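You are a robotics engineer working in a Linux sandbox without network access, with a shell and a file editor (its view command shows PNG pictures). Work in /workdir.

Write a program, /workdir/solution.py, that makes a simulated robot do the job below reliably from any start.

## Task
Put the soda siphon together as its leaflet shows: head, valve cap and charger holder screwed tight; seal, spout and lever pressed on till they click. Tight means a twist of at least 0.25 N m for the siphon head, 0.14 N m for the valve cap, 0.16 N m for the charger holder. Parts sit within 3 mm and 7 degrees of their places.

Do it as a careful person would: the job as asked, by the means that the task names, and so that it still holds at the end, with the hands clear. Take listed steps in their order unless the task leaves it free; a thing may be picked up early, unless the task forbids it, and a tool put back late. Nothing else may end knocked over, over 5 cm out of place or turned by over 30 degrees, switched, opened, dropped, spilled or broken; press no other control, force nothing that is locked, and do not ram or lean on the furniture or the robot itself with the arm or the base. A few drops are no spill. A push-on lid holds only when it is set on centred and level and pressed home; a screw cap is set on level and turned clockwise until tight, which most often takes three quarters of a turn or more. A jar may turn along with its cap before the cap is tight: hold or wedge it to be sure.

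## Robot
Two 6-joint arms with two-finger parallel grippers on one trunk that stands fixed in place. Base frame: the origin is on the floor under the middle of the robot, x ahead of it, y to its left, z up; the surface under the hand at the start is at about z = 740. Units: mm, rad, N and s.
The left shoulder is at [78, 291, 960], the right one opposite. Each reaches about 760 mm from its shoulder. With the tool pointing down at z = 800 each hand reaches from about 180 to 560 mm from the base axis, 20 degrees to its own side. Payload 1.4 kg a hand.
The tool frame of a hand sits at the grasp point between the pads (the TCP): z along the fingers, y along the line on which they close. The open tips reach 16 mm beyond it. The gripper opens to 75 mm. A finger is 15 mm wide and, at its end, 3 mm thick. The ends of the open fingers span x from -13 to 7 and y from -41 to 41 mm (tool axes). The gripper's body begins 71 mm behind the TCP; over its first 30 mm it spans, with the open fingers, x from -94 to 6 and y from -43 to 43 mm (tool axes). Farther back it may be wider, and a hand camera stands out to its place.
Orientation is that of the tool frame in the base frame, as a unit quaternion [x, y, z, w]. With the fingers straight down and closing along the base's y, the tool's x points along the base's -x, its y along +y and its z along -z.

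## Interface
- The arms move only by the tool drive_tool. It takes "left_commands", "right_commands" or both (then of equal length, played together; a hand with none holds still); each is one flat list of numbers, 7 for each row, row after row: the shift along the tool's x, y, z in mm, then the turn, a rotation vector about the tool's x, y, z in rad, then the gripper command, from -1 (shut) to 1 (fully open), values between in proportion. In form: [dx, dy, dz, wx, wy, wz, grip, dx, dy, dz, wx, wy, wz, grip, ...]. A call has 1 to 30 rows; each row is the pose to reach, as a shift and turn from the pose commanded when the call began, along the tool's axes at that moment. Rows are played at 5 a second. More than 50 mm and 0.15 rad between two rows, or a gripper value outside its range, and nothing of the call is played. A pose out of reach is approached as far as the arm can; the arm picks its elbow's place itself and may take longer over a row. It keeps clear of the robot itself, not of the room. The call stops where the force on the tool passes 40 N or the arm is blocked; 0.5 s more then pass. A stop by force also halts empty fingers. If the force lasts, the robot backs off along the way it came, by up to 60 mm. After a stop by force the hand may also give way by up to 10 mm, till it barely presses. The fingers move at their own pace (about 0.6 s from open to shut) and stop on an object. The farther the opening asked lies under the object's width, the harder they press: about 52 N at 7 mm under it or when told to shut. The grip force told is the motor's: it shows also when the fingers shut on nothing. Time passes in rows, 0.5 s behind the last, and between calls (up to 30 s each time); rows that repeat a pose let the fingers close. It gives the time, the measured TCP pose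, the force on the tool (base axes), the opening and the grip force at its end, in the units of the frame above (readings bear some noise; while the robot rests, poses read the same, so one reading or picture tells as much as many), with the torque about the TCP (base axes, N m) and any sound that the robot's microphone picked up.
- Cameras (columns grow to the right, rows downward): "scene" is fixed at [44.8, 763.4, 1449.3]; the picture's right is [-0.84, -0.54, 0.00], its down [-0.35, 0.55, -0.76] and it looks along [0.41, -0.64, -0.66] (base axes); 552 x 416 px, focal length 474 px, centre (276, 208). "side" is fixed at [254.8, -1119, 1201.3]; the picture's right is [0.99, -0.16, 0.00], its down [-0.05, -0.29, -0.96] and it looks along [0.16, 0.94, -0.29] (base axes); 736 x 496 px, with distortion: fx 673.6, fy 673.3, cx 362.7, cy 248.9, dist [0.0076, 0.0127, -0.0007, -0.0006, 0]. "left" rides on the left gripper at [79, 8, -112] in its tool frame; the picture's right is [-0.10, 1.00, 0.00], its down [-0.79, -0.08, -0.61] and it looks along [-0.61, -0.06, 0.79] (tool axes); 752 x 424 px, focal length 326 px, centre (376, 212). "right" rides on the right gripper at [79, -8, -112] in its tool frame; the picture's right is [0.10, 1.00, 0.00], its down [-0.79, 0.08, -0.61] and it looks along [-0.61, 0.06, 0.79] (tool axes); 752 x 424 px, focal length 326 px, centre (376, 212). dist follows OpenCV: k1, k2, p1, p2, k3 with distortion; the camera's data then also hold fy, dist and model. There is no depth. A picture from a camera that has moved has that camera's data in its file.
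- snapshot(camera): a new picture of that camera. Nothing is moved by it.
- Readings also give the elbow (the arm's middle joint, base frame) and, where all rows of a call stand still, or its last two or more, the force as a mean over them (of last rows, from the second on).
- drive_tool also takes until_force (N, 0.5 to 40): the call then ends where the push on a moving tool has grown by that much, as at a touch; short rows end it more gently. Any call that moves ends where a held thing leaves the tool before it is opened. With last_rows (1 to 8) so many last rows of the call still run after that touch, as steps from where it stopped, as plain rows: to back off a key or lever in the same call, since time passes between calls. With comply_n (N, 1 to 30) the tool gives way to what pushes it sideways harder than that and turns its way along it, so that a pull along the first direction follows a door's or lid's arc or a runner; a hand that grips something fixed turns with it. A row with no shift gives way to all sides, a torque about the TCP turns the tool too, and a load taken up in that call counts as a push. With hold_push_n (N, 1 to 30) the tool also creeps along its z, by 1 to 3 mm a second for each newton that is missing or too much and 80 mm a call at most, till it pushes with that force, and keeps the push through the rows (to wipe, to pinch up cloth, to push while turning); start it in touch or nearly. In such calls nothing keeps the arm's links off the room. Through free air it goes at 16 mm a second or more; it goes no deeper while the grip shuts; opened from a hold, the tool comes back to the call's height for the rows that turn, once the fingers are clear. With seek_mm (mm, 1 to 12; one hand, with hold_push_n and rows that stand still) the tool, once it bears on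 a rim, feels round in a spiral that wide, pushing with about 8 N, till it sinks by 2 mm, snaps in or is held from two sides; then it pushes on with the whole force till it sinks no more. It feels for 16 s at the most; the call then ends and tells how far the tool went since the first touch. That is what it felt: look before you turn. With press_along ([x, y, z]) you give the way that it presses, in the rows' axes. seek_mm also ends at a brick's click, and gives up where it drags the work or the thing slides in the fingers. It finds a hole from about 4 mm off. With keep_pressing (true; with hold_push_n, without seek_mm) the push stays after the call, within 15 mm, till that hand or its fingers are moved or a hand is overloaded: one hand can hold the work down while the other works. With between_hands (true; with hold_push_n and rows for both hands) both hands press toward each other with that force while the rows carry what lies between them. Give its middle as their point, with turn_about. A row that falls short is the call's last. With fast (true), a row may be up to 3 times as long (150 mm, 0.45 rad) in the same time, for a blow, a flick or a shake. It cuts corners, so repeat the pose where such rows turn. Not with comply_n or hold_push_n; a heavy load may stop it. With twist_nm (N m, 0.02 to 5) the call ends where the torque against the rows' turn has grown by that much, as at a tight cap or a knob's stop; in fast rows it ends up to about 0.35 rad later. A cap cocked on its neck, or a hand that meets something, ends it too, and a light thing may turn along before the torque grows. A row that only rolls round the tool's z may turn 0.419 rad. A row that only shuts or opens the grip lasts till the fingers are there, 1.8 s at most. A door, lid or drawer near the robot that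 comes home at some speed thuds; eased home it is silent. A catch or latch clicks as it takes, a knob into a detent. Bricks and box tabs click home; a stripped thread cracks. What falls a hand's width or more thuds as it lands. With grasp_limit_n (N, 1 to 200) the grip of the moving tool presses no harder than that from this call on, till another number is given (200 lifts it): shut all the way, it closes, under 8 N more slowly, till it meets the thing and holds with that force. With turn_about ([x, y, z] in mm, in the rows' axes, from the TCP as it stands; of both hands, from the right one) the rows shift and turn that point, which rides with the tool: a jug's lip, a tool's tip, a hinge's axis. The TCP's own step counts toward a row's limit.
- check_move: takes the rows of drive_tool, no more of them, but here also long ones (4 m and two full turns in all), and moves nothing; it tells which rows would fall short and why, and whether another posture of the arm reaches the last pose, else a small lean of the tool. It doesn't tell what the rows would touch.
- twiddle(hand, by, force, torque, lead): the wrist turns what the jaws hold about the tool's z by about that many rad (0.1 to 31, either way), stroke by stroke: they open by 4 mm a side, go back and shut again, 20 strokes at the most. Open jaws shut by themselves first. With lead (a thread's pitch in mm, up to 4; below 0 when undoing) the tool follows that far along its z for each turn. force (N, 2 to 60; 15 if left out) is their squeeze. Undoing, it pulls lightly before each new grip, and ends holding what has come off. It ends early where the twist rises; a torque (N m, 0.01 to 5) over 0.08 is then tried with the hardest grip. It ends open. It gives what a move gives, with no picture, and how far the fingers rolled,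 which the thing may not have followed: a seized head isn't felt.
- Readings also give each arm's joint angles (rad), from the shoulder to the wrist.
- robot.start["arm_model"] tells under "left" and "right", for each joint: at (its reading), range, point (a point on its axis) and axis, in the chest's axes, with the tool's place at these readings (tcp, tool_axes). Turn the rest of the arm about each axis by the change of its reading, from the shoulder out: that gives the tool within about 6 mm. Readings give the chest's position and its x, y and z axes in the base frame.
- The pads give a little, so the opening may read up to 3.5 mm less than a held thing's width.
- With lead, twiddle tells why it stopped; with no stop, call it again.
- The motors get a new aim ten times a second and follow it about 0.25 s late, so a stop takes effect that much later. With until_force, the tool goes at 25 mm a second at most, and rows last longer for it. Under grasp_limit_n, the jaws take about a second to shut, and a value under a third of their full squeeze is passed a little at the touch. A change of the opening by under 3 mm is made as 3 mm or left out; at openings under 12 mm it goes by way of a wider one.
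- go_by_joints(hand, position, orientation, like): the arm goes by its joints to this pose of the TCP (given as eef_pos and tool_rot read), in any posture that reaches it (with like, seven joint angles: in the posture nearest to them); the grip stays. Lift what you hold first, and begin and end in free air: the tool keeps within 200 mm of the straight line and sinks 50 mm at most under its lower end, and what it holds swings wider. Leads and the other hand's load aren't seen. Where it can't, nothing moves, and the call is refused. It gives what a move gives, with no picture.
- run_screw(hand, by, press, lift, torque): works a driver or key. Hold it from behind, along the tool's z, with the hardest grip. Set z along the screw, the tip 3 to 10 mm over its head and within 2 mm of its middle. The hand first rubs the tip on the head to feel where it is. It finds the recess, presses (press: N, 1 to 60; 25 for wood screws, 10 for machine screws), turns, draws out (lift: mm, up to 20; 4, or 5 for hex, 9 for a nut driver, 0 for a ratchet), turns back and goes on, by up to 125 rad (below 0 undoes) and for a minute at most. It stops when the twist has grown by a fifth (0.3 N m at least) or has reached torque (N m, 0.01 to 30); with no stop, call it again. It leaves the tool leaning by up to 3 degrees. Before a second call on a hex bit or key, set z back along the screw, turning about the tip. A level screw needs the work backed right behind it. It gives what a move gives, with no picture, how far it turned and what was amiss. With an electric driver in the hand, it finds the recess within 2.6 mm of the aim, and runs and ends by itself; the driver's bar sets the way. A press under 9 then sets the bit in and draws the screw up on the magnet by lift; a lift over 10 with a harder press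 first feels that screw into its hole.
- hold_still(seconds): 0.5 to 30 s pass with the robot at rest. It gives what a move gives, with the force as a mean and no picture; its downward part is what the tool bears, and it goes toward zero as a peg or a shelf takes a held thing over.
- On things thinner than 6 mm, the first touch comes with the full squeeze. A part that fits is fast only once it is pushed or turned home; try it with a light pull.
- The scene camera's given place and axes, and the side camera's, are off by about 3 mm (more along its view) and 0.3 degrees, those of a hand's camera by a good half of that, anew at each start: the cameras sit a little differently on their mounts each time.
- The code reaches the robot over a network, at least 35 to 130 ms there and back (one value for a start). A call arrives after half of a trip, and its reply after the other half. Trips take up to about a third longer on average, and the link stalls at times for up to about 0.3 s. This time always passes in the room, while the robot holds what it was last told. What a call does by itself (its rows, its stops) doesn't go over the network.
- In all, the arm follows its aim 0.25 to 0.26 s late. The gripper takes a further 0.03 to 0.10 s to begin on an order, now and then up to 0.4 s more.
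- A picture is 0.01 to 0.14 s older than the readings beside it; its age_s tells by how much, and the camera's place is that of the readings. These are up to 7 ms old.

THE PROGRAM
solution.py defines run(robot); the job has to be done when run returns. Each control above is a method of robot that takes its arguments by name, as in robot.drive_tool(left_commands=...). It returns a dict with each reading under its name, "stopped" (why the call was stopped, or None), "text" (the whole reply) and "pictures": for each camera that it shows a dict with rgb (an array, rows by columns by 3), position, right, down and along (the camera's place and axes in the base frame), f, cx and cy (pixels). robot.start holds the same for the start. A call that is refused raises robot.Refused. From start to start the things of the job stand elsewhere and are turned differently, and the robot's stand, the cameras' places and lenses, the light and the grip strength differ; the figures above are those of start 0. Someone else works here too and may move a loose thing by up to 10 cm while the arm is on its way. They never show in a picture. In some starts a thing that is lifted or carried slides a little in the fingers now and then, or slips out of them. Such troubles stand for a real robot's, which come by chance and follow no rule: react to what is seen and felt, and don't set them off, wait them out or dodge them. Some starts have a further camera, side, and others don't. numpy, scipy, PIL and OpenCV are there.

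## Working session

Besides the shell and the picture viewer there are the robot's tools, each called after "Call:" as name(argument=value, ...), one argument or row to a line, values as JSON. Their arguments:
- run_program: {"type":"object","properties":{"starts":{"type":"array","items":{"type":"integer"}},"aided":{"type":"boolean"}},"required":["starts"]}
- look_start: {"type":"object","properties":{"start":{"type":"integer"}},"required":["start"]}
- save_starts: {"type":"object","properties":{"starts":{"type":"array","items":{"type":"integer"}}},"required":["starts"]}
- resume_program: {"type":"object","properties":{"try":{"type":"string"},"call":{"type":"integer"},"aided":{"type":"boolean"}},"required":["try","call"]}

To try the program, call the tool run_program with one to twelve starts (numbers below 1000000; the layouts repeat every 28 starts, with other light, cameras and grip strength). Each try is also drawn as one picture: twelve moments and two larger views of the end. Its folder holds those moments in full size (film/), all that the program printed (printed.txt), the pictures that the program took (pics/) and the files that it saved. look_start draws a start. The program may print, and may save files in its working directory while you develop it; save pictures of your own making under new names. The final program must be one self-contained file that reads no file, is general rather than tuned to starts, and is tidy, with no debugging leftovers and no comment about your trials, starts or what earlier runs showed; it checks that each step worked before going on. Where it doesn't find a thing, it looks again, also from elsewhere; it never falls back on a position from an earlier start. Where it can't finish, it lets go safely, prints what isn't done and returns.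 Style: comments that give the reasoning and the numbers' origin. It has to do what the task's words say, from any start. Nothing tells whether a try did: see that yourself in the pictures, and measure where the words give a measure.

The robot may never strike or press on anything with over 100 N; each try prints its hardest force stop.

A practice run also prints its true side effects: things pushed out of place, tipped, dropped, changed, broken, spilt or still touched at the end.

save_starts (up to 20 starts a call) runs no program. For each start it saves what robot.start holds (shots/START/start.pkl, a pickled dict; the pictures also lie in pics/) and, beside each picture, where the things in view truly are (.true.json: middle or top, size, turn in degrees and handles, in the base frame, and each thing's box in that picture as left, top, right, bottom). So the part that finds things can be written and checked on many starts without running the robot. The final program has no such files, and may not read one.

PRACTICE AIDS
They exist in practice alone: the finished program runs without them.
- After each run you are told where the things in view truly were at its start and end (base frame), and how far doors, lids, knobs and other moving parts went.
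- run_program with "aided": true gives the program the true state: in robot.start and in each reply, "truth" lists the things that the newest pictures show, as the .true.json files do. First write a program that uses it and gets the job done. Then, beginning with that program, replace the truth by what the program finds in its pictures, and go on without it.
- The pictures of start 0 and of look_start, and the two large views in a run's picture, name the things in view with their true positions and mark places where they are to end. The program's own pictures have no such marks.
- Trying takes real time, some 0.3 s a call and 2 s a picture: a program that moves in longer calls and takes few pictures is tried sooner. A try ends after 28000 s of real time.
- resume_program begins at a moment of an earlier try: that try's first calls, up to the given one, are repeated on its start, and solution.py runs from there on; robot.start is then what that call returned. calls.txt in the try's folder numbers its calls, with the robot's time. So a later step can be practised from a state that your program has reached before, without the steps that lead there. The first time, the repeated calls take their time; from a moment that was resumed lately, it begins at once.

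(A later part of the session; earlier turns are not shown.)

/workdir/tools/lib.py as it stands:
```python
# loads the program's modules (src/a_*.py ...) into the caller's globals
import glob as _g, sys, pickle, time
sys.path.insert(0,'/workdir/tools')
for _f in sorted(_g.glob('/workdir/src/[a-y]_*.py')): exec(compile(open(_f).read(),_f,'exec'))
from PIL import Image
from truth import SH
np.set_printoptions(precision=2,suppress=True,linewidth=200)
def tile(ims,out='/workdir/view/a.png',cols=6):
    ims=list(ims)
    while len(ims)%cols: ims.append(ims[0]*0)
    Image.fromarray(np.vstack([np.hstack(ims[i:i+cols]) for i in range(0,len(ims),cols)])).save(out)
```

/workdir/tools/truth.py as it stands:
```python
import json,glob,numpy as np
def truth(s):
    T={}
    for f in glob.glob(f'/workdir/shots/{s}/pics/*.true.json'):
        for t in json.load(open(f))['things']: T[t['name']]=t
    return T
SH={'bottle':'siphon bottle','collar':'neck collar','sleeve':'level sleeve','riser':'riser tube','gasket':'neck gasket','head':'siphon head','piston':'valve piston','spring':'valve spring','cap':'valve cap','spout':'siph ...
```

```bash
cd /workdir && cat src/f_sight.py src/z_debug.py tools/full.py
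```

```text
# ---------------------------------------------------------------------------
# Finding things on the table and following them
# ---------------------------------------------------------------------------

# The colour that leads to each thing (None: any small patch of edges). Things are sought in this order,
# the unmistakable ones first, so that they are accounted for when the plain ones are sought.
CUES = {"head": GREEN, "collar": BLUE, "gasket": RED, "block": WOOD, "riser": YELLOW, "holder": GREEN,
        "bottle": None, "seal": ORANGE, "cap": BLACK, "lever": BLACK, "piston": BRASS, "sleeve": None,
        "charger": SLATE, "spout": None, "spring": None}
PLAIN = {"bottle", "sleeve", "charger", "spout", "spring"}
CELL = 10
PLACES = np.mgrid[150:801:CELL, -600:601:CELL].transpose(1, 2, 0)  # a grid over the table


def level_frame(name, T):
    """The base's axes at a thing's middle."""
    return pose(apply(T, SHAPES[name].middle))


def resting_spread(name, T, mm, degrees):
    """The spread of a thing that may have slid and turned on the table."""
    flat = abs(T[2, 2]) > 0.99
    A = adjoint(inv(T) @ level_frame(name, T))
    return A @ np.diag(sigmas((mm, mm, 0.05 if flat else 0.25), (*[0.05 if flat else 0.5] * 2, degrees)) ** 2) @ A.T


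class Sight(Belief):
    def __init__(self):
        super().__init__()
        self.opening = dict.fromkeys(SIDE, OPEN)
        self.whites = {hand: [] for hand in SIDE}
        self.strayed = set(CUES)  # things that haven't been found yet, or weren't where they should be
        self.support = {}  # how well the pictures bore out each find
        # For each of the places: how far it is from the table's edge, and whether nothing unknown lies on it.
        self.inland, self.vacant = np.full(PLACES.shape[:2], 99, np.float32), None

    def placed(self):
        return [name for name in self.things() if self.root(name) not in self.strayed and name not in self.strayed]

    def bodies(self, *but):
        return ([(SHAPES[name], self.pose(name)) for name in self.placed() if name not in but]
                + [body for hand in SIDE if hand not in but for body in gripper(hand, self.pose(hand), self.opening[hand])])

    def state(self):
        return {hand: (self.read[hand], self.q[hand], self.opening[hand]) for hand in SIDE}

    def restore(self, state):
        for hand, (T, q, self.opening[hand]) in state.items():
            self.note(hand, T, q)

    def develop(self, hand, data):
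        """A picture with the state of the arms it was taken in."""
        picture = Picture(data, self.pose(hand + " eye"))
        picture.hand, picture.state = hand, self.state()
        uv = np.mgrid[4:picture.size[0]:12, 4:picture.size[1]:12].reshape(2, -1).T
        # The table is the bright, nearly grey surface within reach.
        rgb, far = picture.smooth[uv[:, 1], uv[:, 0]], np.linalg.norm(picture.on_plane(uv, TABLE)[:, :2], axis=1)
        grey = rgb[(far < 720) & (rgb.min(axis=1) > 0.7 * rgb.max(axis=1)) & (rgb.max(axis=1) > 100)]
        if len(grey) > 150 or not self.whites[hand]:
            self.whites[hand].append(np.median(grey if len(grey) else rgb, axis=0))
        picture.balance(np.median(self.whites[hand], axis=0))
        return picture

    def recall(self, picture):
        """Goes back to the moment of a picture; gives the name of its camera."""
        self.restore(picture.state)
        picture.T = self.pose(picture.hand + " eye")
        return picture.hand + " eye"

    def see_fingers(self, picture):
        """Learns how the camera sits on its hand."""
        for side in (-1, 1):
            eye, hand = self.recall(picture), picture.hand
            T = self.pose(hand) @ shift(y=side * self.opening[hand] / 2)
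            H = self.relative(hand, eye, T)
            fit = Fit(picture, FINGERTIPS[side], T, H @ self.P @ H.T, [])
            if fit.edges > 0.6:
                self.learn(H, fit.information / 4, fit.pull / 4)

    def unsettle(self, name, share=1.0):
        """Admits that a thing may have moved a little: slid or swung between the pads, or slid on the table."""
        root = self.root(name)
        if root in SIDE:
            self.loosen(name, share * sigmas((1, 0.1, 1), (0.3, 2, 0.3)), self.pose(root) @ shift(z=10))
        else:
            self.loosen(root, share * sigmas((1, 1, 0), (0, 0, 1)), level_frame(root, self.pose(root)))

    def match(self, picture, name, slack=0.0):
        """Fits a thing to a picture, with so many mm more doubt than is known of."""
        T, H = self.pose(name), self.relative(name, self.recall(picture))
        A = adjoint(pose(SHAPES[name].middle))
        spread = H @ self.P @ H.T + A @ np.diag(sigmas(slack, slack / 3) ** 2) @ A.T
        fit = Fit(picture, SHAPES[name], T, spread, self.bodies(name))
        fit.visible = fit.outline.shown > 0.25 or len(fit.outline) >= 30
        fit.good = (fit.edges > 0.5 and fit.visible and fit.off @ fit.off < 30
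                    and (fit.colour > 0.2 or not fit.tinted or name in PLAIN))
        return fit, H

    def see(self, picture, wanted, others=True):
        """Learns from the things in a picture. Tells of each in view whether it was where it should be.

        Plain things are easily mistaken, so they count only if they are wanted; those get a wider search too.
        """
        seen = {}
        for name in [name for name in CUES if name in self.placed() and (name in wanted or (others and name not in PLAIN))]:
            fit, H = self.match(picture, name)
            if name in wanted and fit.edges < 0.75 and fit.visible:
                wide, _ = self.match(picture, name, 4.0)
                if wide.good and wide.edges > fit.edges + 0.1:
                    self.loosen(picture.hand, sigmas(3, 0.5))
                    self.unsettle(name, 3)
                    fit, H = self.match(picture, name)
            if fit.good and (name in wanted or fit.outline.shown > 0.5):
                self.learn(H, fit.information, fit.pull)
                seen[name] = True
            elif fit.outline.shown > 0.6 and len(fit.outline) >= 16:
                seen[name] = False
        return seen

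    def unexplained(self, picture, mask, name, margin=0):
        """A mask at half size, less what lies out of reach, on other things or within a margin of them."""
        v, u = np.nonzero(mask[::2, ::2])
        x, y, _ = picture.on_plane(2 * np.c_[u, v], TABLE + 10).T
        # A tall thing at the end of the arms' reach hides the table some way beyond.
        u, v = (a[(x > 130) & (np.hypot(x - 60, np.abs(y) - 300) < 830) & (np.abs(y) < 720)] for a in (u, v))
        free = np.isinf(cast(self.bodies(name), picture.eye, picture.rays(2 * np.c_[u, v]))[0])
        masks = np.zeros((2, *mask[::2, ::2].shape), np.uint8)
        masks[free.astype(int), v, u] = 1
        return masks[1] & ~cv2.dilate(masks[0], np.ones((2 * margin + 1,) * 2))

    def patches(self, picture, name):
        """The places of patches of a thing's colour and size on bare table, each with how far off it may be."""
        shape, cue, leads = SHAPES[name], CUES[name], []
        if name == "bottle":  # it mirrors the room, but is large enough to be tried everywhere
            places = PLACES[8::5, ::5].reshape(-1, 2)
            return [(at, 15) for at in places[picture.inside(picture.project(np.insert(places, 2, TABLE + 90, axis=1)))]]
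        mask = self.unexplained(picture, picture.colours[cue] if cue else picture.steep, name)
        _, _, boxes, middles = cv2.connectedComponentsWithStats(cv2.dilate(mask, np.ones((2, 2), np.uint8)))
        for (left, top, width, height, area), uv in zip(boxes[1:], 2 * middles[1:] - 1):
            around = picture.bare[max(2 * top - 8, 0):2 * (top + height) + 6, max(2 * left - 8, 0):2 * (left + width) + 6]
            rim = np.r_[around[0], around[-1], around[:, 0], around[:, -1]].mean()
            at = picture.on_plane(uv[None], TABLE + min(shape.middle[2], 15))[0]
            across = 2 * math.hypot(width, height) * np.linalg.norm(at - picture.eye) / picture.focus
            if area >= 7 and rim > 0.3 and 0.6 * shape.radius < across < 4.5 * shape.radius + 10:
                leads.append((at[:2], 0.35 * shape.radius + 2))
        return leads

    def on_table(self, points, margin):
        return sample(self.inland, ((points[None, :, :2] - PLACES[0, 0]) / CELL)[..., ::-1])[0] > margin

    def clutter(self, picture, name):
        """Like patches, but the 15 places on the table that have the most edges which nothing accounts for."""
        sharp = picture.steep & (cv2.morphologyEx(picture.smooth[..., 1], cv2.MORPH_GRADIENT, np.ones((3, 3))) > 12)
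        v, u = np.nonzero(self.unexplained(picture, sharp, name, 3))
        size = np.clip(SHAPES[name].radius, 15, 40)
        points = picture.on_plane(2 * np.c_[np.r_[u, 0], np.r_[v, 0]], TABLE + 5)
        cells, counts = np.unique(np.round(points[self.on_table(points, 15), :2] / size), axis=0, return_counts=True)
        return [(size * at, 0.45 * size) for at in cells[np.argsort(-counts)[:min(np.sum(counts > 4), 15)]]]

    def guesses(self, picture, name, leads):
        """The poses of a thing that one picture suggests."""
        self.recall(picture)
        shape, others = SHAPES[name], self.bodies(name)
        starts = [(9, self.pose(name), 5)] if self.parent.get(name, name) is None else []  # it may not have moved
        for (at, doubt), tilt in itertools.product(leads(picture, name), RESTS[name]):
            tried = []
            for degrees in [0] if name in ROUND and tilt % 180 == 0 else range(0, 360, 10 if shape.radius > 60 else 20):
                T = resting(name, tilt, *at, degrees)
                outline = Outline(picture, shape, T, others if shape.radius > 90 else [])
                if len(outline) >= 8 and outline.shown > 0.4:
                    reach = int(2 * doubt * picture.focus / np.linalg.norm(T[:3, 3] - picture.eye))
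                    tried.append((sum(agreement(picture, outline, outline.uv, min(reach, 70))).max(), T, doubt))
            starts += sorted(tried, key=lambda entry: -entry[0])[:2 if tilt == RESTS[name][0] else 1]
        fits = [Fit(picture, shape, T, resting_spread(name, T, doubt, 7), others)
                for score, T, doubt in sorted(starts, key=lambda entry: -entry[0])[:20] if score > 0.2]
        fits = [fit for fit in fits if fit.outline.shown > 0.4]
        return [fit.T for fit in sorted(fits, key=lambda fit: -self.evidence(name, fit))[:2] if self.evidence(name, fit) > 0]

    def evidence(self, name, fit):
        """How much a fit speaks for (above zero) or against a thing being there.

        A true fit finds 65 to 95 % of its edges, one on print or on another thing 50 to 65 %. It also has its
        colour and bare table beside it, though less surely: black and metal shine, and things stand close.
        """
        if len(fit.outline) < 8:
            return 0.0
        crowded = 0 if name == "bottle" else max(0.55 - fit.apart(), 0)
        tint = np.interp(fit.colour, (0, 0.25, 0.45, 1), (-0.4, -0.1, 0, 0.2)) if fit.tinted else 0
        return max(fit.edges - 0.55 - crowded / 2 + tint, -0.25) * fit.outline.shown

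    def find(self, pictures, names=CUES, near=None):
        """Seeks strayed things in some pictures, or just near a spot in them, and keeps each one's best guess."""
        now = self.state()
        for name in [name for name in names if name in self.strayed and name not in self.parent.values()]:
            self.support[name], found, first = self.likeliest(name, pictures, near)
            if found is not None:
                self.add(name, None, found, resting_spread(name, found, 12, 4))
                self.strayed.remove(name)
                for picture in sorted(pictures, key=lambda picture: picture is not first):
                    self.see(picture, [name], False)
        self.restore(now)

    def likeliest(self, name, pictures, near):
        """The evidence for the best guess at a thing's pose, that guess or None, and the picture it came from."""
        best, found, first = 0.1, None, None
        taken = cKDTree(np.vstack([apply(T, shape.skin) for shape, T in self.bodies()]))
        for leads, source in itertools.product((self.patches, self.clutter), pictures):
            if best > (1 if leads == self.patches else 0.4):
                break
            for T in self.guesses(source, name, leads):
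                middle = apply(T, SHAPES[name].middle)
                if ((found is not None and np.abs(gap(T, found) / sigmas(3, 5)).max() < 1)
                        or (near is not None and math.dist(near[:2], middle[:2]) > 140)
                        or taken.query(middle)[0] < 8 or not self.on_table(middle[None], 0)):
                    continue
                spread, total = resting_spread(name, T, 3, 3) + self.spread(self.recall(source), None, T), 0
                for picture in pictures:
                    doubt = spread + self.spread(self.recall(picture), None, T)
                    total += self.evidence(name, Fit(picture, SHAPES[name], T, doubt, self.bodies()))
                # A part is nearly always in its usual rest.
                total *= 1 if abs(T[2, 2] - math.cos(math.radians(RESTS[name][0]))) < 0.3 else 0.75
                if total > best:
                    best, found, first = total, T, source
        return best, found, first

    def find_siphon(self, pictures):
        """Finds the bottle with the parts on it up to 10 cm from its last place, turned any way: roughly, then closely."""
        now, last, found = self.state(), self.pose("bottle"), []
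        parts = [name for name in self.things() if self.root(name) == "bottle"]
        siphon = Assembly([(SHAPES[name], inv(last) @ self.pose(name)) for name in parts])
        for T in [last, *(pose(aside) @ last for aside in 75 * spins(60)[:, :3, 0])]:
            for step, doubt in ((45, 25), (15, 6)):
                fits = np.array([[Fit(picture, siphon, start, self.spread(self.recall(picture), None, start)
                                      + resting_spread("bottle", start, doubt, 6), self.bodies()) for picture in pictures]
                                 for start in T @ spins(step if "head" in parts else 360)])
                scores = np.array([[fit.edges * fit.colour * fit.outline.shown for fit in row] for row in fits])
                best = scores.sum(axis=1).argmax()
                T = fits[best, scores[best].argmax()].T
                T = resting("bottle", 0, *T[:2, 3], heading(T[:3, 0]))
            found.append((scores[best].max(), T))
            if found[-1][0] > 0.25:
                break
        score, T = max(found, key=lambda entry: entry[0])
        if score > 0.15:
            self.add("bottle", None, T, resting_spread("bottle", T, 5, 4))
            self.strayed.remove("bottle")
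            for picture in pictures:
                self.see(picture, {"bottle", "head"} & set(parts))
        self.restore(now)

    def find_swing(self, name, pictures):
        """Finds which way a part points that is loose on its pin. A mere fit would be content with its socket."""
        start, swings, scores = self.local[name], np.arange(-48, 49, 6), []
        self.loosen(name, sigmas(0.1, (1.5, 1.5, 3)))
        for degrees in swings:
            self.local[name] = start @ turn("z", degrees)
            fits = [self.match(picture, name)[0] for picture in pictures]
            scores.append(sum((fit.edges - 0.55) * len(fit.outline) for fit in fits) - abs(degrees) / 8)
        self.local[name] = start @ turn("z", swings[np.argmax(scores)])

    def find_leaflet(self, pictures):
        """Stands the leaflet where the pictures agree best on the print that it bears."""
        now, inks, best = self.state(), [], -np.inf
        for picture in pictures:
            self.recall(picture)
            uv = np.mgrid[0:picture.size[1]:4, 0:picture.size[0]:4][::-1]
            depth, _ = cast(self.bodies("leaflet"), picture.eye, picture.rays(uv.reshape(2, -1).T))
            hidden = cv2.dilate(np.uint8(np.isfinite(depth)).reshape(uv.shape[1:]), np.ones((5, 5)))
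            hidden[[0, -1]] = hidden[:, [0, -1]] = 1  # what lies outside a picture has no vote
            fine, broad = (cv2.GaussianBlur(picture.smooth[..., 1], (0, 0), blur)[::4, ::4] for blur in (3, 8))
            inks.append(np.clip(20 * (broad - fine) / (broad + 30), -1, 1) * (hidden == 0))
        self.restore(now)
        # Each slanting plane is tried as a long strip, in which the sheet is the best run of 28 columns.
        up, along = np.mgrid[0:1:20j, -720:721:15]
        for degrees, far in itertools.product(range(-60, 61, 2), range(450, 900, 8)):
            points = apply(turn("z", degrees), np.dstack([far + 134 * up, along, TABLE + 265 * up]))
            ink = np.array([sample(image, picture.project(points) / 4) for picture, image in zip(pictures, inks)])
            pairs = (ink.sum(axis=0) ** 2 - (ink ** 2).sum(axis=0)) / np.maximum(np.count_nonzero(ink, axis=0), 1)
            votes = np.convolve(pairs.sum(axis=0), np.ones(28), "same") * (np.abs(points[0, :, 1]) < 500)
            if votes.max() > best:
                best, T = votes.max(), turn("z", degrees) @ shift(far, along[0, votes.argmax()] - 7, TABLE)
        self.add("leaflet", None, T, np.zeros((6, 6)))

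    def find_table(self, pictures):
        """Takes the table for the hull of the largest pale patch. The floor is red, but for its thin joints."""
        now, votes = self.state(), np.zeros(PLACES.shape[:2])
        for picture in pictures:
            self.recall(picture)
            uv = picture.project(np.insert(PLACES, 2, TABLE, axis=2))
            free = np.isinf(cast(self.bodies(), picture.eye, picture.rays(uv.reshape(-1, 2)))[0]).reshape(votes.shape)
            votes += (free & picture.inside(uv)) * (sample(picture.pale.astype(np.float32), uv) - 0.5)
        self.restore(now)
        pale, other = (cv2.morphologyEx(np.uint8(mask), cv2.MORPH_OPEN, np.ones((3, 3))) for mask in (votes > 0, votes < 0))
        _, labels, sizes, _ = cv2.connectedComponentsWithStats(pale)
        hull = cv2.convexHull(cv2.findNonZero(np.uint8(labels == 1 + sizes[1:, -1].argmax())))
        table = cv2.fillConvexPoly(np.zeros_like(pale), hull, 1)
        self.inland, self.vacant = CELL * (cv2.distanceTransform(table, cv2.DIST_L2, 5) - 0.5), table > other


# ======================= development harness (not part of the final program) =======================
import pickle, time, base64, zlib, traceback
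from PIL import Image
np.set_printoptions(precision=2, suppress=True, linewidth=220)
TRUE = {'bottle':'siphon bottle','collar':'neck collar','sleeve':'level sleeve','riser':'riser tube','gasket':'neck gasket','head':'siphon head','piston':'valve piston','spring':'valve spring','cap':'valve cap','spout':'siphon spout','seal':'inlet seal','charger':'gas charger','holder':'charger holder','lever':'siphon lever'}
LOG = open('log.txt', 'w', buffering=1) if 'OFFLINE' not in globals() else None
CALLS = LOG and open('calls.pkl', 'wb')
def log(*a):
    if LOG: print(*a, file=LOG)

class Spy:
    def __init__(s, robot, n=0): s.r, s.n, s.start, s.Refused, s.truth = robot, n, robot.start, robot.Refused, {}
    def __getattr__(s, k):
        f = getattr(s.r, k)
        def call(**kw):
            s.n += 1; r = f(**kw)
            for t in r.get('truth') or []: s.truth[t['name']] = t
            if k != 'snapshot' and 'time_s' in r:
                h = kw.get('hand') or ('left' if 'left_commands' in kw else 'right'); c = kw.get(h + '_commands', [])
                pickle.dump((s.n, k, kw, {a: b for a, b in r.items() if a not in ('pictures', 'truth')}), CALLS); CALLS.flush()
                extra = [l for l in r['text'].split('\n') if l and not l.startswith(('left_', 'right_', 'time_s', 'chest', 'left joints allow', 'right joints allow'))]
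                log(f"  #{s.n} {r['time_s']:.1f} {k[:5]} {h[0]} n{len(c)//7}", np.array(c[-7:]), {a: b for a, b in kw.items() if 'commands' not in a} or '', '->', r[h + '_eef_pos'], 'F', r[h + '_ft_force'], 'M', r[h + '_ft_torque'], 'w', r[h + '_gripper_width'], r[h + '_gripper_force'], extra or '')
            return r
        return call

_see = Sight.see
def see(self, picture, names, others=True):
    before = {n: (self.pose(n), self.spread(n, self.recall(picture))) for n in self.things()}; T0 = picture.T
    seen = _see(self, picture, names, others)
    if LOG and others:
        n = getattr(picture, 'n', self.robot.n); self.recall(picture); im = cv2.resize(picture.rgb, None, fx=2, fy=2, interpolation=cv2.INTER_CUBIC)
        for name in self.things():
            o = Outline(picture, SHAPES[name], self.pose(name), self.bodies(name))
            for u in o.uv * 2 + 0.5: cv2.circle(im, (int(u[0] * 16), int(u[1] * 16)), 8, {True: (0, 255, 0), False: (255, 0, 255), None: (0, 200, 255)}[seen.get(name)], -1, cv2.LINE_AA, 4)
        Image.fromarray(picture.rgb).save(f'r{n:04d}.png'); Image.fromarray(im[::-1, ::-1]).save(f'o{n:04d}.jpg', quality=85)
        held = [m for m in self.things() if self.parent[m] in SIDE]
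        log(f'  #{n} look {picture.hand[0]}', 'seen', ' '.join(m.upper() if m in names else m[:3] for m in seen if seen[m]), '| MISSED' * (not all(seen.values())), *[m.upper() if m in names else m[:3] for m in seen if not seen[m]],
            *[f'| {m} rel {offs(self, m)} sd {np.sqrt(np.diag(self.spread(m, SEATS[m].parent))) * (1, 1, 1, 57, 57, 57)}' for m in held if m in SEATS])
        pickle.dump((picture.hand, picture.T, {m: self.pose(m) for m in self.things()}, {h: (self.pose(h), self.opening[h]) for h in SIDE}, seen, T0, before, np.median(self.whites[picture.hand], axis=0)), open(f'o{n:04d}.pkl', 'wb'))
    return seen
Sight.see = see
_snap = Arms.snap
def snap(self, hand):
    p = _snap(self, hand); p.n = self.robot.n; return p
Arms.snap = snap

def offs(self, m):
    D = inv(pose(self.seat(m)[:3, 3])) @ self.pose(m)
    return np.r_[D[:3, 3], np.degrees(D[:2, 2])]

def tr(self, *names):
    return {n: (t['centre'], t['foot_top_z'], t['tilt'], t['yaw']) for n in names if (t := self.robot.truth.get(TRUE[n]))}

def checkpoint(self, tag):
    d = {k: v for k, v in self.__dict__.items() if k not in ('robot', 'last', 'album', 'latest', 'chance')}
    d['held'] = {h: g and g.__dict__ for h, g in self.held.items()}
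    pickle.dump((self.robot.n, d), open(f'cp_{tag}.pkl', 'wb')); log('CHECKPOINT', tag, self.robot.n)

def start(robot, cls):
    if 'RESUME' in globals():
        n, d = pickle.loads(zlib.decompress(base64.b64decode(RESUME[min(RESUME, key=lambda t: abs(t - robot.start['time_s']))]))); self = cls(Spy(robot, n)); self.__dict__.update(d); self.take(robot.start)
        self.held = {h: g and Hold(**g) for h, g in self.held.items()}
        return self
    return cls(Spy(robot))

def brief(f):
    def run(robot):
        try: f(robot)
        except Exception as e:
            log(traceback.format_exc()); print('EXC', repr(e), [f'{x.name}:{x.lineno}' for x in traceback.extract_tb(e.__traceback__)][-4:])
    return run

_lower = Fitter.lower
def lower(self, name, goal, aside):
    o = offs(self, name); ok = _lower(self, name, goal, aside); log('PECK', name, ok, 'aim', np.array(aside)[:2], 'from', o, 'to', offs(self, name)); return ok
Fitter.lower = lower

def traced(cls, name, tag=False):
    f = getattr(cls, name)
    def g(self, *a, **k):
        if tag and LOG: checkpoint(self, f'{self.robot.n}_{name}_{a[0] if a else ""}')
        log('>>', name, *[x for x in a if isinstance(x, (str, int, float, np.integer))]); t = time.time()
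        try: r = f(self, *a, **k)
        except Trouble as e: log('!!', name, e); raise
        if name in ('tighten', 'push', 'sits'): log('<<', name, r, self.clicked)
        if name in ('release', 'screw', 'press'): log('<<', name, a[0], offs(self, a[0]).round(1), 'yaw', round(heading((inv(self.seat(a[0])) @ self.pose(a[0]))[:3, 0]), 1), tr(self, a[0], 'head'))
        return r
    setattr(cls, name, g)
for _n in 'survey inspect seek pick set_down carry sits turn_siphon tighten straighten push orient back_off recover release'.split(): traced(Job, _n)
for _n in 'mount insert screw press move_bottle'.split(): traced(Job, _n, True)
_run = run
@brief
def run(robot):
    global Job
    J = Job; job = start(robot, J); Job = lambda robot: job
    try: _run(robot)
    finally: Job = J; print('time', job.last['time_s'], 'calls', job.robot.n)
```

```bash
cd /workdir && export OPENBLAS_NUM_THREADS=1 && cat tools/fake.py && cat tools/shm.py tools/zm.py tools/refit.py && ls runs 2>/dev/null | tail -3; ls -d */ | head -30
```

```text
# a kinematic stand-in for planning tests: perfect arms, things where the truth says
exec(open('/workdir/tools/lib.py').read())
from truth import truth
def world(s,cls=None):
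    class F(cls or Job):
        def is_table(self,spot,r): return True
    self=F.__new__(F); Sight.__init__(self); self.grip=dict.fromkeys(SIDE,OPEN); self.floor=TABLE; self.held=dict.fromkeys(SIDE); self.album=[]; self.setbacks=0; self.chance=np.random.default_rng(0); self.clicked=False; self.seated=set(); self.done=[]; self.strayed=set()
    for h in SIDE: T=aimed(h,*PARKED); self.note(h,T,joints(h,T))
    t=truth(s); self.vacant=PLACES[...,0]>200
    for m in list(SH)+['block','leaflet']:
        tt=t.get(SH.get(m,{'block':'draining block'}.get(m,m)))
        if not tt: continue
        x,y=tt['centre'][:2]; a=tt['yaw']; tilt=RESTS[m][0]
        if m=='leaflet': self.add(m,None,shift(x,y,TABLE)@turn('z',a+90)@shift(x=-67),np.zeros((6,6))); continue
        if m=='spout': tilt,a=-92,a+177
        if m=='lever': tilt=-90
        if m in('sleeve','charger') and tt['tilt']>45: tilt=RESTS[m][1]
        self.add(m,None,resting(m,tilt,x,y,a),np.zeros((6,6)))
    return self
def load(cp,cls=None):
    import glob
    run,tag=cp.split('/'); n,d=pickle.load(open(sorted(glob.glob(f'/workdir/runs/{run}*/cp_{tag}.pkl'))[0],'rb'))
    self=world(0,cls); self.__dict__.update(d); self.vacant=d.get('top',self.vacant); self.held={h:g and Hold(**g) for h,g in self.held.items()}; return self
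def why(w,name):
    rooms,kinds=w.rooms(),families(name)
    here,seat=OnTable(w,rooms,name,w.pose(name),kinds),OnSeat(w,rooms,name,w.seat(name),kinds)
    print(name,len(kinds),'families')
    for r,h in enumerate(SIDE):
        for k,f in enumerate(kinds):
            if np.isfinite(here.rough[r,k]+seat.rough[r,k]): print(h,k,f.hold.frame[:3,3],'lean',round(angle(f.poses[0][:3,2],-UP)),'c',round(f.cost,1),'low',seat.low[seat.starts[k]].round(1),'rough',here.rough[r,k].round(1),seat.rough[r,k].round(1),'best',round(here.best(h,k)[0],1),round(seat.best(h,k)[0],1))
def replies(run):
    import glob
    f=open(glob.glob(f'/workdir/runs/{run}*/calls.pkl')[0],'rb'); out={}
    try:
        while True: n,k,kw,r=pickle.load(f); out[n]=r
    except EOFError: return out
def picture(w,run,n):
    "the picture of call n, developed by the belief w"
    import glob
    d=glob.glob(f'/workdir/runs/{run}*')[0]; R=replies(run); w.take(R[max(k for k in R if k<n)]); hand=pickle.load(open(f'{d}/o{n:04d}.pkl','rb'))[0]
    return w.develop(hand,dict(rgb=np.array(Image.open(f'{d}/r{n:04d}.png').convert('RGB')),f=326.2,cx=376,cy=212))
def draw(w,pic,names=None,k=1):
    w.recall(pic); im=cv2.resize(pic.rgb,None,fx=k,fy=k,interpolation=cv2.INTER_CUBIC)
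    for m in names or w.things():
        for u in Outline(pic,SHAPES[m],w.pose(m),w.bodies(m)).uv*k+(k-1)/2: cv2.circle(im,(int(u[0]*16),int(u[1]*16)),10,(255,0,255),-1,cv2.LINE_AA,4)
    return im[::-1,::-1]
def verbose(w):
    m0=w.match
    def match(p,name,slack=0.):
        f,H=m0(p,name,slack); print('  match',p.hand,name,slack,'n',len(f.outline),'shown %.2f edges %.2f col %.2f off2 %.1f'%(f.outline.shown,f.edges,f.colour,f.off@f.off),f.good,gap(w.pose(name),f.T)*(1,1,1,57,57,57)); return f,H
    w.match=match
def staged(s,upto,spot=None):
    "layout s with the bottle moved and all parts before upto fitted"
    w=world(s); r=w.rooms(); k=families('bottle'); here=OnTable(w,r,'bottle',w.pose('bottle'),k)
    for spot in [spot] if spot else itertools.islice(w.free_spots('bottle',45),4):
        if transfer(here,OnTable(w,r,'bottle',shift(*spot,TABLE),k)): w.local['bottle']=shift(*spot,TABLE); break
    for m in SEATS:
        if m==upto: break
        w.add(m,SEATS[m].parent,SEATS[m].T,np.zeros((6,6))); w.seated.add(m); w.done.append(m)
    return w
# shm.py RUN:n .. : overlays of whole pictures from several runs, two a row
import sys,glob
from PIL import Image
ns=sys.argv[1:]; W=Image.new('RGB',(752*2,424*((len(ns)+1)//2)))
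for i,a in enumerate(ns):
    r,n=a.split(':'); d=glob.glob(f'/workdir/runs/{r}*')[0]; W.paste(Image.open(f'{d}/o{int(n):04d}.jpg').resize((752,424),Image.LANCZOS),(752*(i%2),424*(i//2)))
W.save('/workdir/view/a.png')
# zm.py part mm RUN:n .. : raw zoomed crops round a part (believed outline dotted), 5 a row
exec(open('/workdir/tools/lib.py').read())
import glob
part,size=sys.argv[1],float(sys.argv[2]); ims=[]; K=300; dots='-d' in sys.argv
for a in [a for a in sys.argv[3:] if ':' in a]:
  r,ns=a.split(':'); d=glob.glob(f'/workdir/runs/*{r}*')[-1] if '_' not in r else glob.glob(f'/workdir/runs/{r}*')[0]
  for n in map(int,ns.split(',')):
    hand,T,P,G,seen=pickle.load(open(f'{d}/o{n:04d}.pkl','rb'))[:5]
    pic=Picture(dict(rgb=np.array(Image.open(f'{d}/r{n:04d}.png').convert('RGB')),f=326.2,cx=376,cy=212),T)
    m,_,z=part.partition('@'); W=apply(P[m],(0,0,float(z)) if z else SHAPES[m].middle); c=pic.project(W); k=K/size*apply(inv(T),W)[2]/326
    up=pic.project(W+UP)-c; ang=math.atan2(up[0],-up[1]); R=k*np.array([[math.cos(ang),math.sin(ang)],[-math.sin(ang),math.cos(ang)]]); M=np.c_[R,K/2-R@c]
    im=cv2.warpAffine(pic.rgb,M,(K,K),flags=cv2.INTER_CUBIC); im=(255*(im/255.)**.75).astype(np.uint8)
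    if dots:
        others=[(SHAPES[o],P[o]) for o in P if o!=m]+[b for h in G for b in gripper(h,*G[h])]
        for q in Outline(pic,SHAPES[m],P[m],others).uv@R.T+M[:,2]: cv2.circle(im,(int(q[0]*16),int(q[1]*16)),14,(255,0,255),-1,cv2.LINE_AA,4)
    cv2.putText(im,f'{d[-4:]}:{n}{hand[0]} {seen.get(m)}',(3,14),0,.5,(255,255,0),1); ims.append(im)
ims+=[np.zeros_like(ims[0])]*(-len(ims)%5 if len(ims)>5 else 0)
Image.fromarray(np.vstack([np.hstack(ims[i:i+5]) for i in range(0,len(ims),5)])).save('/workdir/view/a.png')
# refit(name, fn, runs): fits the keyword parameters of fn (-> Shape) to saved close views
exec(open('/workdir/tools/lib.py').read())
import glob,inspect,os
def views(runs,name,spot,maxd,ok=lambda P,n,run:True,most=40):
    out=[]
    for run in [r for p in runs for r in sorted(glob.glob(f'/workdir/runs/{p}*'))]:
        for f in sorted(glob.glob(run+'/o*.pkl')):
            hand,T,P,G,seen=pickle.load(open(f,'rb'))[:5]; n=int(f[-8:-4]); raw=f'{run}/r{n:04d}.png'
            if name not in P or not os.path.exists(raw) or not seen.get(name) or not ok(P,n,run): continue
            p=apply(inv(T),apply(P[name],spot)); 
            if p[2]<50 or np.linalg.norm(p)>maxd or abs(p[0]/p[2])>1 or abs(p[1]/p[2])>.55: continue
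            others=[(SHAPES[m],P[m]) for m in P if m!=name and m in SHAPES]+[b for h in G for b in gripper(h,*G[h])]
            out.append(((raw,T),P[name],others,f'{run[-8:]}:{n}'))
    if len(out)>most: out=[out[i] for i in sorted(np.random.default_rng(0).choice(len(out),most,replace=False))]
    def load(raw,T):
        pic=Picture(dict(rgb=np.array(Image.open(raw).convert('RGB')),f=326.2,cx=376,cy=212),T); pic.directions=None; return pic
    return [(load(*o[0]),*o[1:]) for o in out]
def pts(pic,sh,T,others):
    P,t=sh.edges(T,pic.eye,1.2); W=apply(T,P); uv=pic.project(W); d=pic.project(W+.1*t@T[:3,:3].T)-uv; nn=unit(d[:,::-1]*(-1,1)+1e-12)
    far=np.linalg.norm(W-pic.eye,axis=1); ok=pic.inside(uv)&(sh.cast(T,pic.eye,pic.rays(uv))[0]>far-.3)
    for k in(-4,0,4): ok&=cast(others,pic.eye,pic.rays(uv+k*nn))[0]>far-1.5
    return P,uv,nn,ok
def refit(fn,obs,spot,size,show=6,sp=(1,1,1,.01,.01,.01),prior=1.5):
    par={k:p.default for k,p in inspect.signature(fn).parameters.items()}; free=list(par); p0=np.array(list(par.values()),float); p=p0.copy(); m=len(p)
    Ts=[T for _,T,_,_ in obs]; S=pose(spot)
    for it,K in enumerate([4,4,3,3,2.5,2,2,1.5,1.5,1.5]):
        sh=fn(*p); sh2=[fn(*(p+np.eye(m)[j]*1e-3)) for j in range(m)]
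        A=np.zeros((m+6*len(obs),)*2); b=np.zeros(len(A)); res=[]; w0=1/(.05 if it<1 else prior)**2
        A[:m,:m]+=np.eye(m)*w0; b[:m]+=(p0-p)*w0
        for i,(pic,T0,others,_) in enumerate(obs):
            T=Ts[i]; P,uv,nn,ok=pts(pic,sh,T,others); s=slice(m+6*i,m+6*i+6); pw=1/np.array(sp)**2; A[s,s]+=np.diag(pw); b[s]+=pw*gap(T@S,T0@S)
            if ok.sum()<5: continue
            off,w=pic.find_edges(uv[ok],nn[ok],K); J=np.zeros((ok.sum(),len(A)))
            for j in range(m):
                P2,_=sh2[j].edges(T,pic.eye,1.2)
                if len(P2)==len(P): J[:,j]=((pic.project(apply(T,P2[ok]))-uv[ok])*nn[ok]).sum(1)/1e-3
            for j in range(6): J[:,m+6*i+j]=((pic.project(apply(nudge(T@S,np.eye(6)[j]*1e-4)@inv(S),P[ok]))-uv[ok])*nn[ok]).sum(1)/1e-4
            w=w/(1+(off/(K/3))**2)**2; A+=J.T@(J*w[:,None]); b+=J.T@(w*off); res.append(np.sqrt((w*off**2).sum()/(w.sum()+1e-9)))
        d=np.linalg.solve(A,b); p+=d[:m]; Ts=[nudge(T@S,d[m+6*i:m+6*i+6])@inv(S) for i,T in enumerate(Ts)]
    sd=np.sqrt(np.diag(np.linalg.inv(A))[:m]); print(len(obs),'views',' '.join(f'{k}={x:.2f}'+('?' if s>.4 else '') for k,x,s in zip(free,p,sd)),'rms',np.mean(res).round(2))
    sh=fn(*p); ims=[]
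    for i in np.linspace(0,len(obs)-1,show).astype(int):
        pic,_,others,tag=obs[i]; T=Ts[i]; P,uv,nn,ok=pts(pic,sh,T,others); c=pic.project(apply(T,spot)); k=330/size*apply(inv(pic.T),apply(T,spot))[2]/326
        M=np.array([[-k,0,165+k*c[0]],[0,-k,165+k*c[1]]]); im=cv2.warpAffine(pic.rgb,M,(330,330),flags=cv2.INTER_CUBIC); im=(255*(im/255.)**.7).astype(np.uint8)
        for q in uv[ok]@M[:,:2].T+M[:,2]: cv2.circle(im,(int(q[0]*16),int(q[1]*16)),10,(255,0,255),-1,cv2.LINE_AA,4)
        cv2.putText(im,tag,(3,14),0,.45,(255,255,0),1); ims.append(im)
    return ims
045_start2892
045_start2893
045_start2894
pics/
runs/
shots/
src/
start0/
tools/
view/
```

```bash
cd /workdir && cat tools/lg.sh tools/st.sh tools/pecks.py; rm -f view/a.png; python tools/shm.py 045_start2894:60 045_start2894:62 045_start2894:72 045_start2894:81
```

```text
#!/bin/bash
# lg.sh RUN from to : compact log
awk -v a=$2 -v b=$3 '{if (match($0,/^  #[0-9]+/)) n=substr($0,4,RLENGTH-3)+0; if (n>=a && n<=b) print}' /workdir/runs/$1*/log.txt | sed -E 's/ +/ /g; s/\[ /[/g; s/ drive//; s/ sd \[.*//; s/(seen)( (block|leaflet))*/\1/' | cut -c1-${4:-170}
#!/bin/bash
# st.sh RUN 'from pattern' 'to pattern' [lines] : steps, pecks and looks
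grep -E '^(>>|<<|!!|PECK)|look|heard|stopped' runs/$1*/log.txt | sed -E 's/ +/ /g; s/\[ /[/g; s/ sd \[.*//; s/ (blo|lea|hol|sea|cap|lev|pis|col|hea|ris|gas)\b//g; s/aim \[[^]]*\] //' | awk -v a="$2" -v b="$3" '$0~a{p=1} $0~b{p=0} p' | cut -c1-${5:-140} | head -${4:-40}
# pecks.py RUN : pecks per insertion
import sys,glob,re,collections
R=collections.defaultdict(list)
for d in sorted(glob.glob(f'/workdir/runs/{sys.argv[1]}*')):
    cur=None
    for l in open(d+'/log.txt'):
        if l.startswith('>> insert'): cur=[l.split()[2],0,'']; R[cur[0]].append((d[-4:],cur))
        elif l.startswith('PECK'): cur[1]+=1
        elif l.startswith('!! insert'): cur[2]='T' if 'turned' in l else 'X' if 'go in' in l else '?'
for m,v in R.items():
    out=collections.defaultdict(list)
    for s,c in v: out[s].append(f'{c[1]}{c[2]}')
    print(m.ljust(8),' | '.join(f"{s}: {','.join(x)}" for s,x in out.items()))
```

View /workdir/view/a.png

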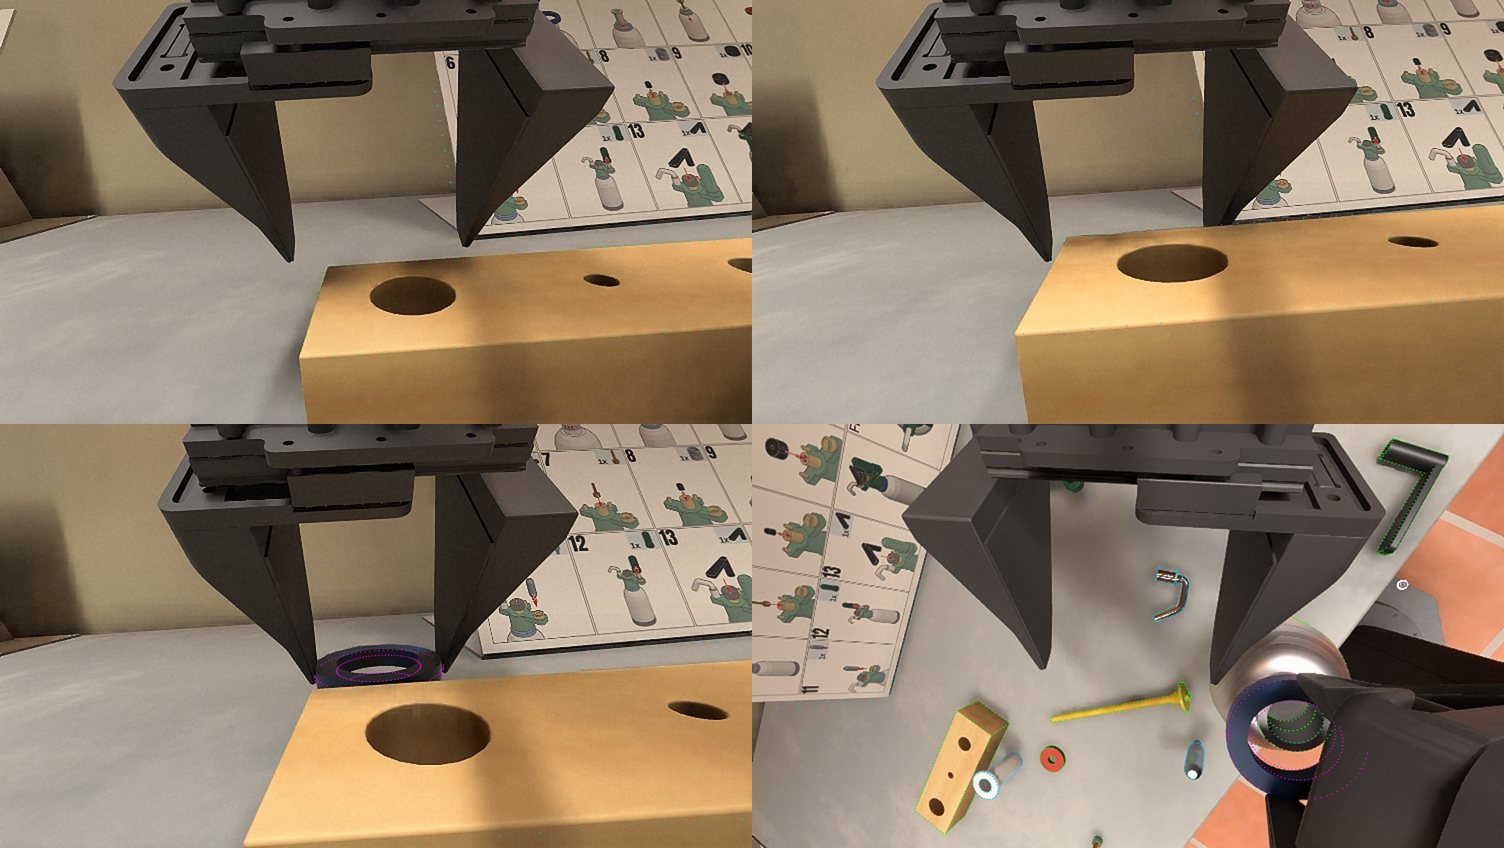

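```bash
cd /workdir && export OPENBLAS_NUM_THREADS=1 && tools/lg.sh 045_start2894 56 86 200 | grep -v '^ #[0-9]* [0-9.]* [lr] n' ; ls runs/045_start2894/cp_* | head; python tools/pecks.py 045
```

```text
 #60 look l seen blo 
 #62 look l seen 
 #72 look l seen | MISSED COLLAR | collar rel [308.88 408. -137.25 0.26 0.11]
>> carry collar
CHECKPOINT 79_insert_collar 79
>> insert collar
 #80 look l seen hea COLLAR gas blo hol BOTTLE cap | collar rel [3.36 3.17 41.86 -0.27 -0.37]
 #81 look r seen gas blo ris BOTTLE lev | MISSED COLLAR | collar rel [3.51 3.19 41.77 -0.29 -0.4 ]
 #84 look l seen hea COLLAR gas blo hol BOTTLE cap pis | collar rel [1.04 1.07 32.08 -0.13 0.22]
 #85 look r seen gas blo ris BOTTLE lev | MISSED COLLAR | collar rel [1.01 1.06 32.1 -0.12 0.22]
runs/045_start2894/cp_137_mount_collar.pkl
runs/045_start2894/cp_143_insert_collar.pkl
runs/045_start2894/cp_173_mount_sleeve.pkl
runs/045_start2894/cp_195_insert_sleeve.pkl
runs/045_start2894/cp_33_move_bottle_.pkl
runs/045_start2894/cp_55_mount_collar.pkl
runs/045_start2894/cp_79_insert_collar.pkl
collar   2884: 4 | 2886: 1 | 2888: 2 | 2889: 11 | 2890: 2 | 2891: 1 | 2892: 6 | 2893: 1 | 2894: 5T,1
sleeve   2884: 2 | 2886: 1 | 2888: 2 | 2889: 1 | 2890: 11 | 2891: 1 | 2892: 11 | 2893: 15T,0T,1 | 2894: 5T
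riser    2884: 2 | 2886: 1 | 2888: 2 | 2889: 1 | 2890: 1 | 2891: 2 | 2892: 1 | 2893: 2
gasket   2884: 1 | 2886: 1 | 2888: 1 | 2889: 1 | 2890: 5 | 2891: 1 | 2892: 2,1,1 | 2893: 1
head     2884: 1 | 2886: 6 | 2888: 6T,0T,20X | 2889: 7 | 2890: 5T,0T,9 | 2891: 5 | 2892: 1 | 2893: 1
piston   2884: 1 | 2886: 1 | 2889: 1 | 2890: 1 | 2891: 1 | 2893: 1
spring   2884: 2 | 2886: 13 | 2889: 11 | 2890: 0?,1 | 2891: 18 | 2893: 11
cap      2884: 20X,1 | 2886: 12 | 2890: 1 | 2891: 20X,20X,20X,1 | 2893: 20X,5T,0T,0T,20X
spout    2884: 0? | 2886: 1 | 2890: 1
seal     2886: 1,20X,1 | 2890: 1
charger  2886: 4 | 2890: 6
holder   2886: 6 | 2890: 1
lever    2886: 6
```

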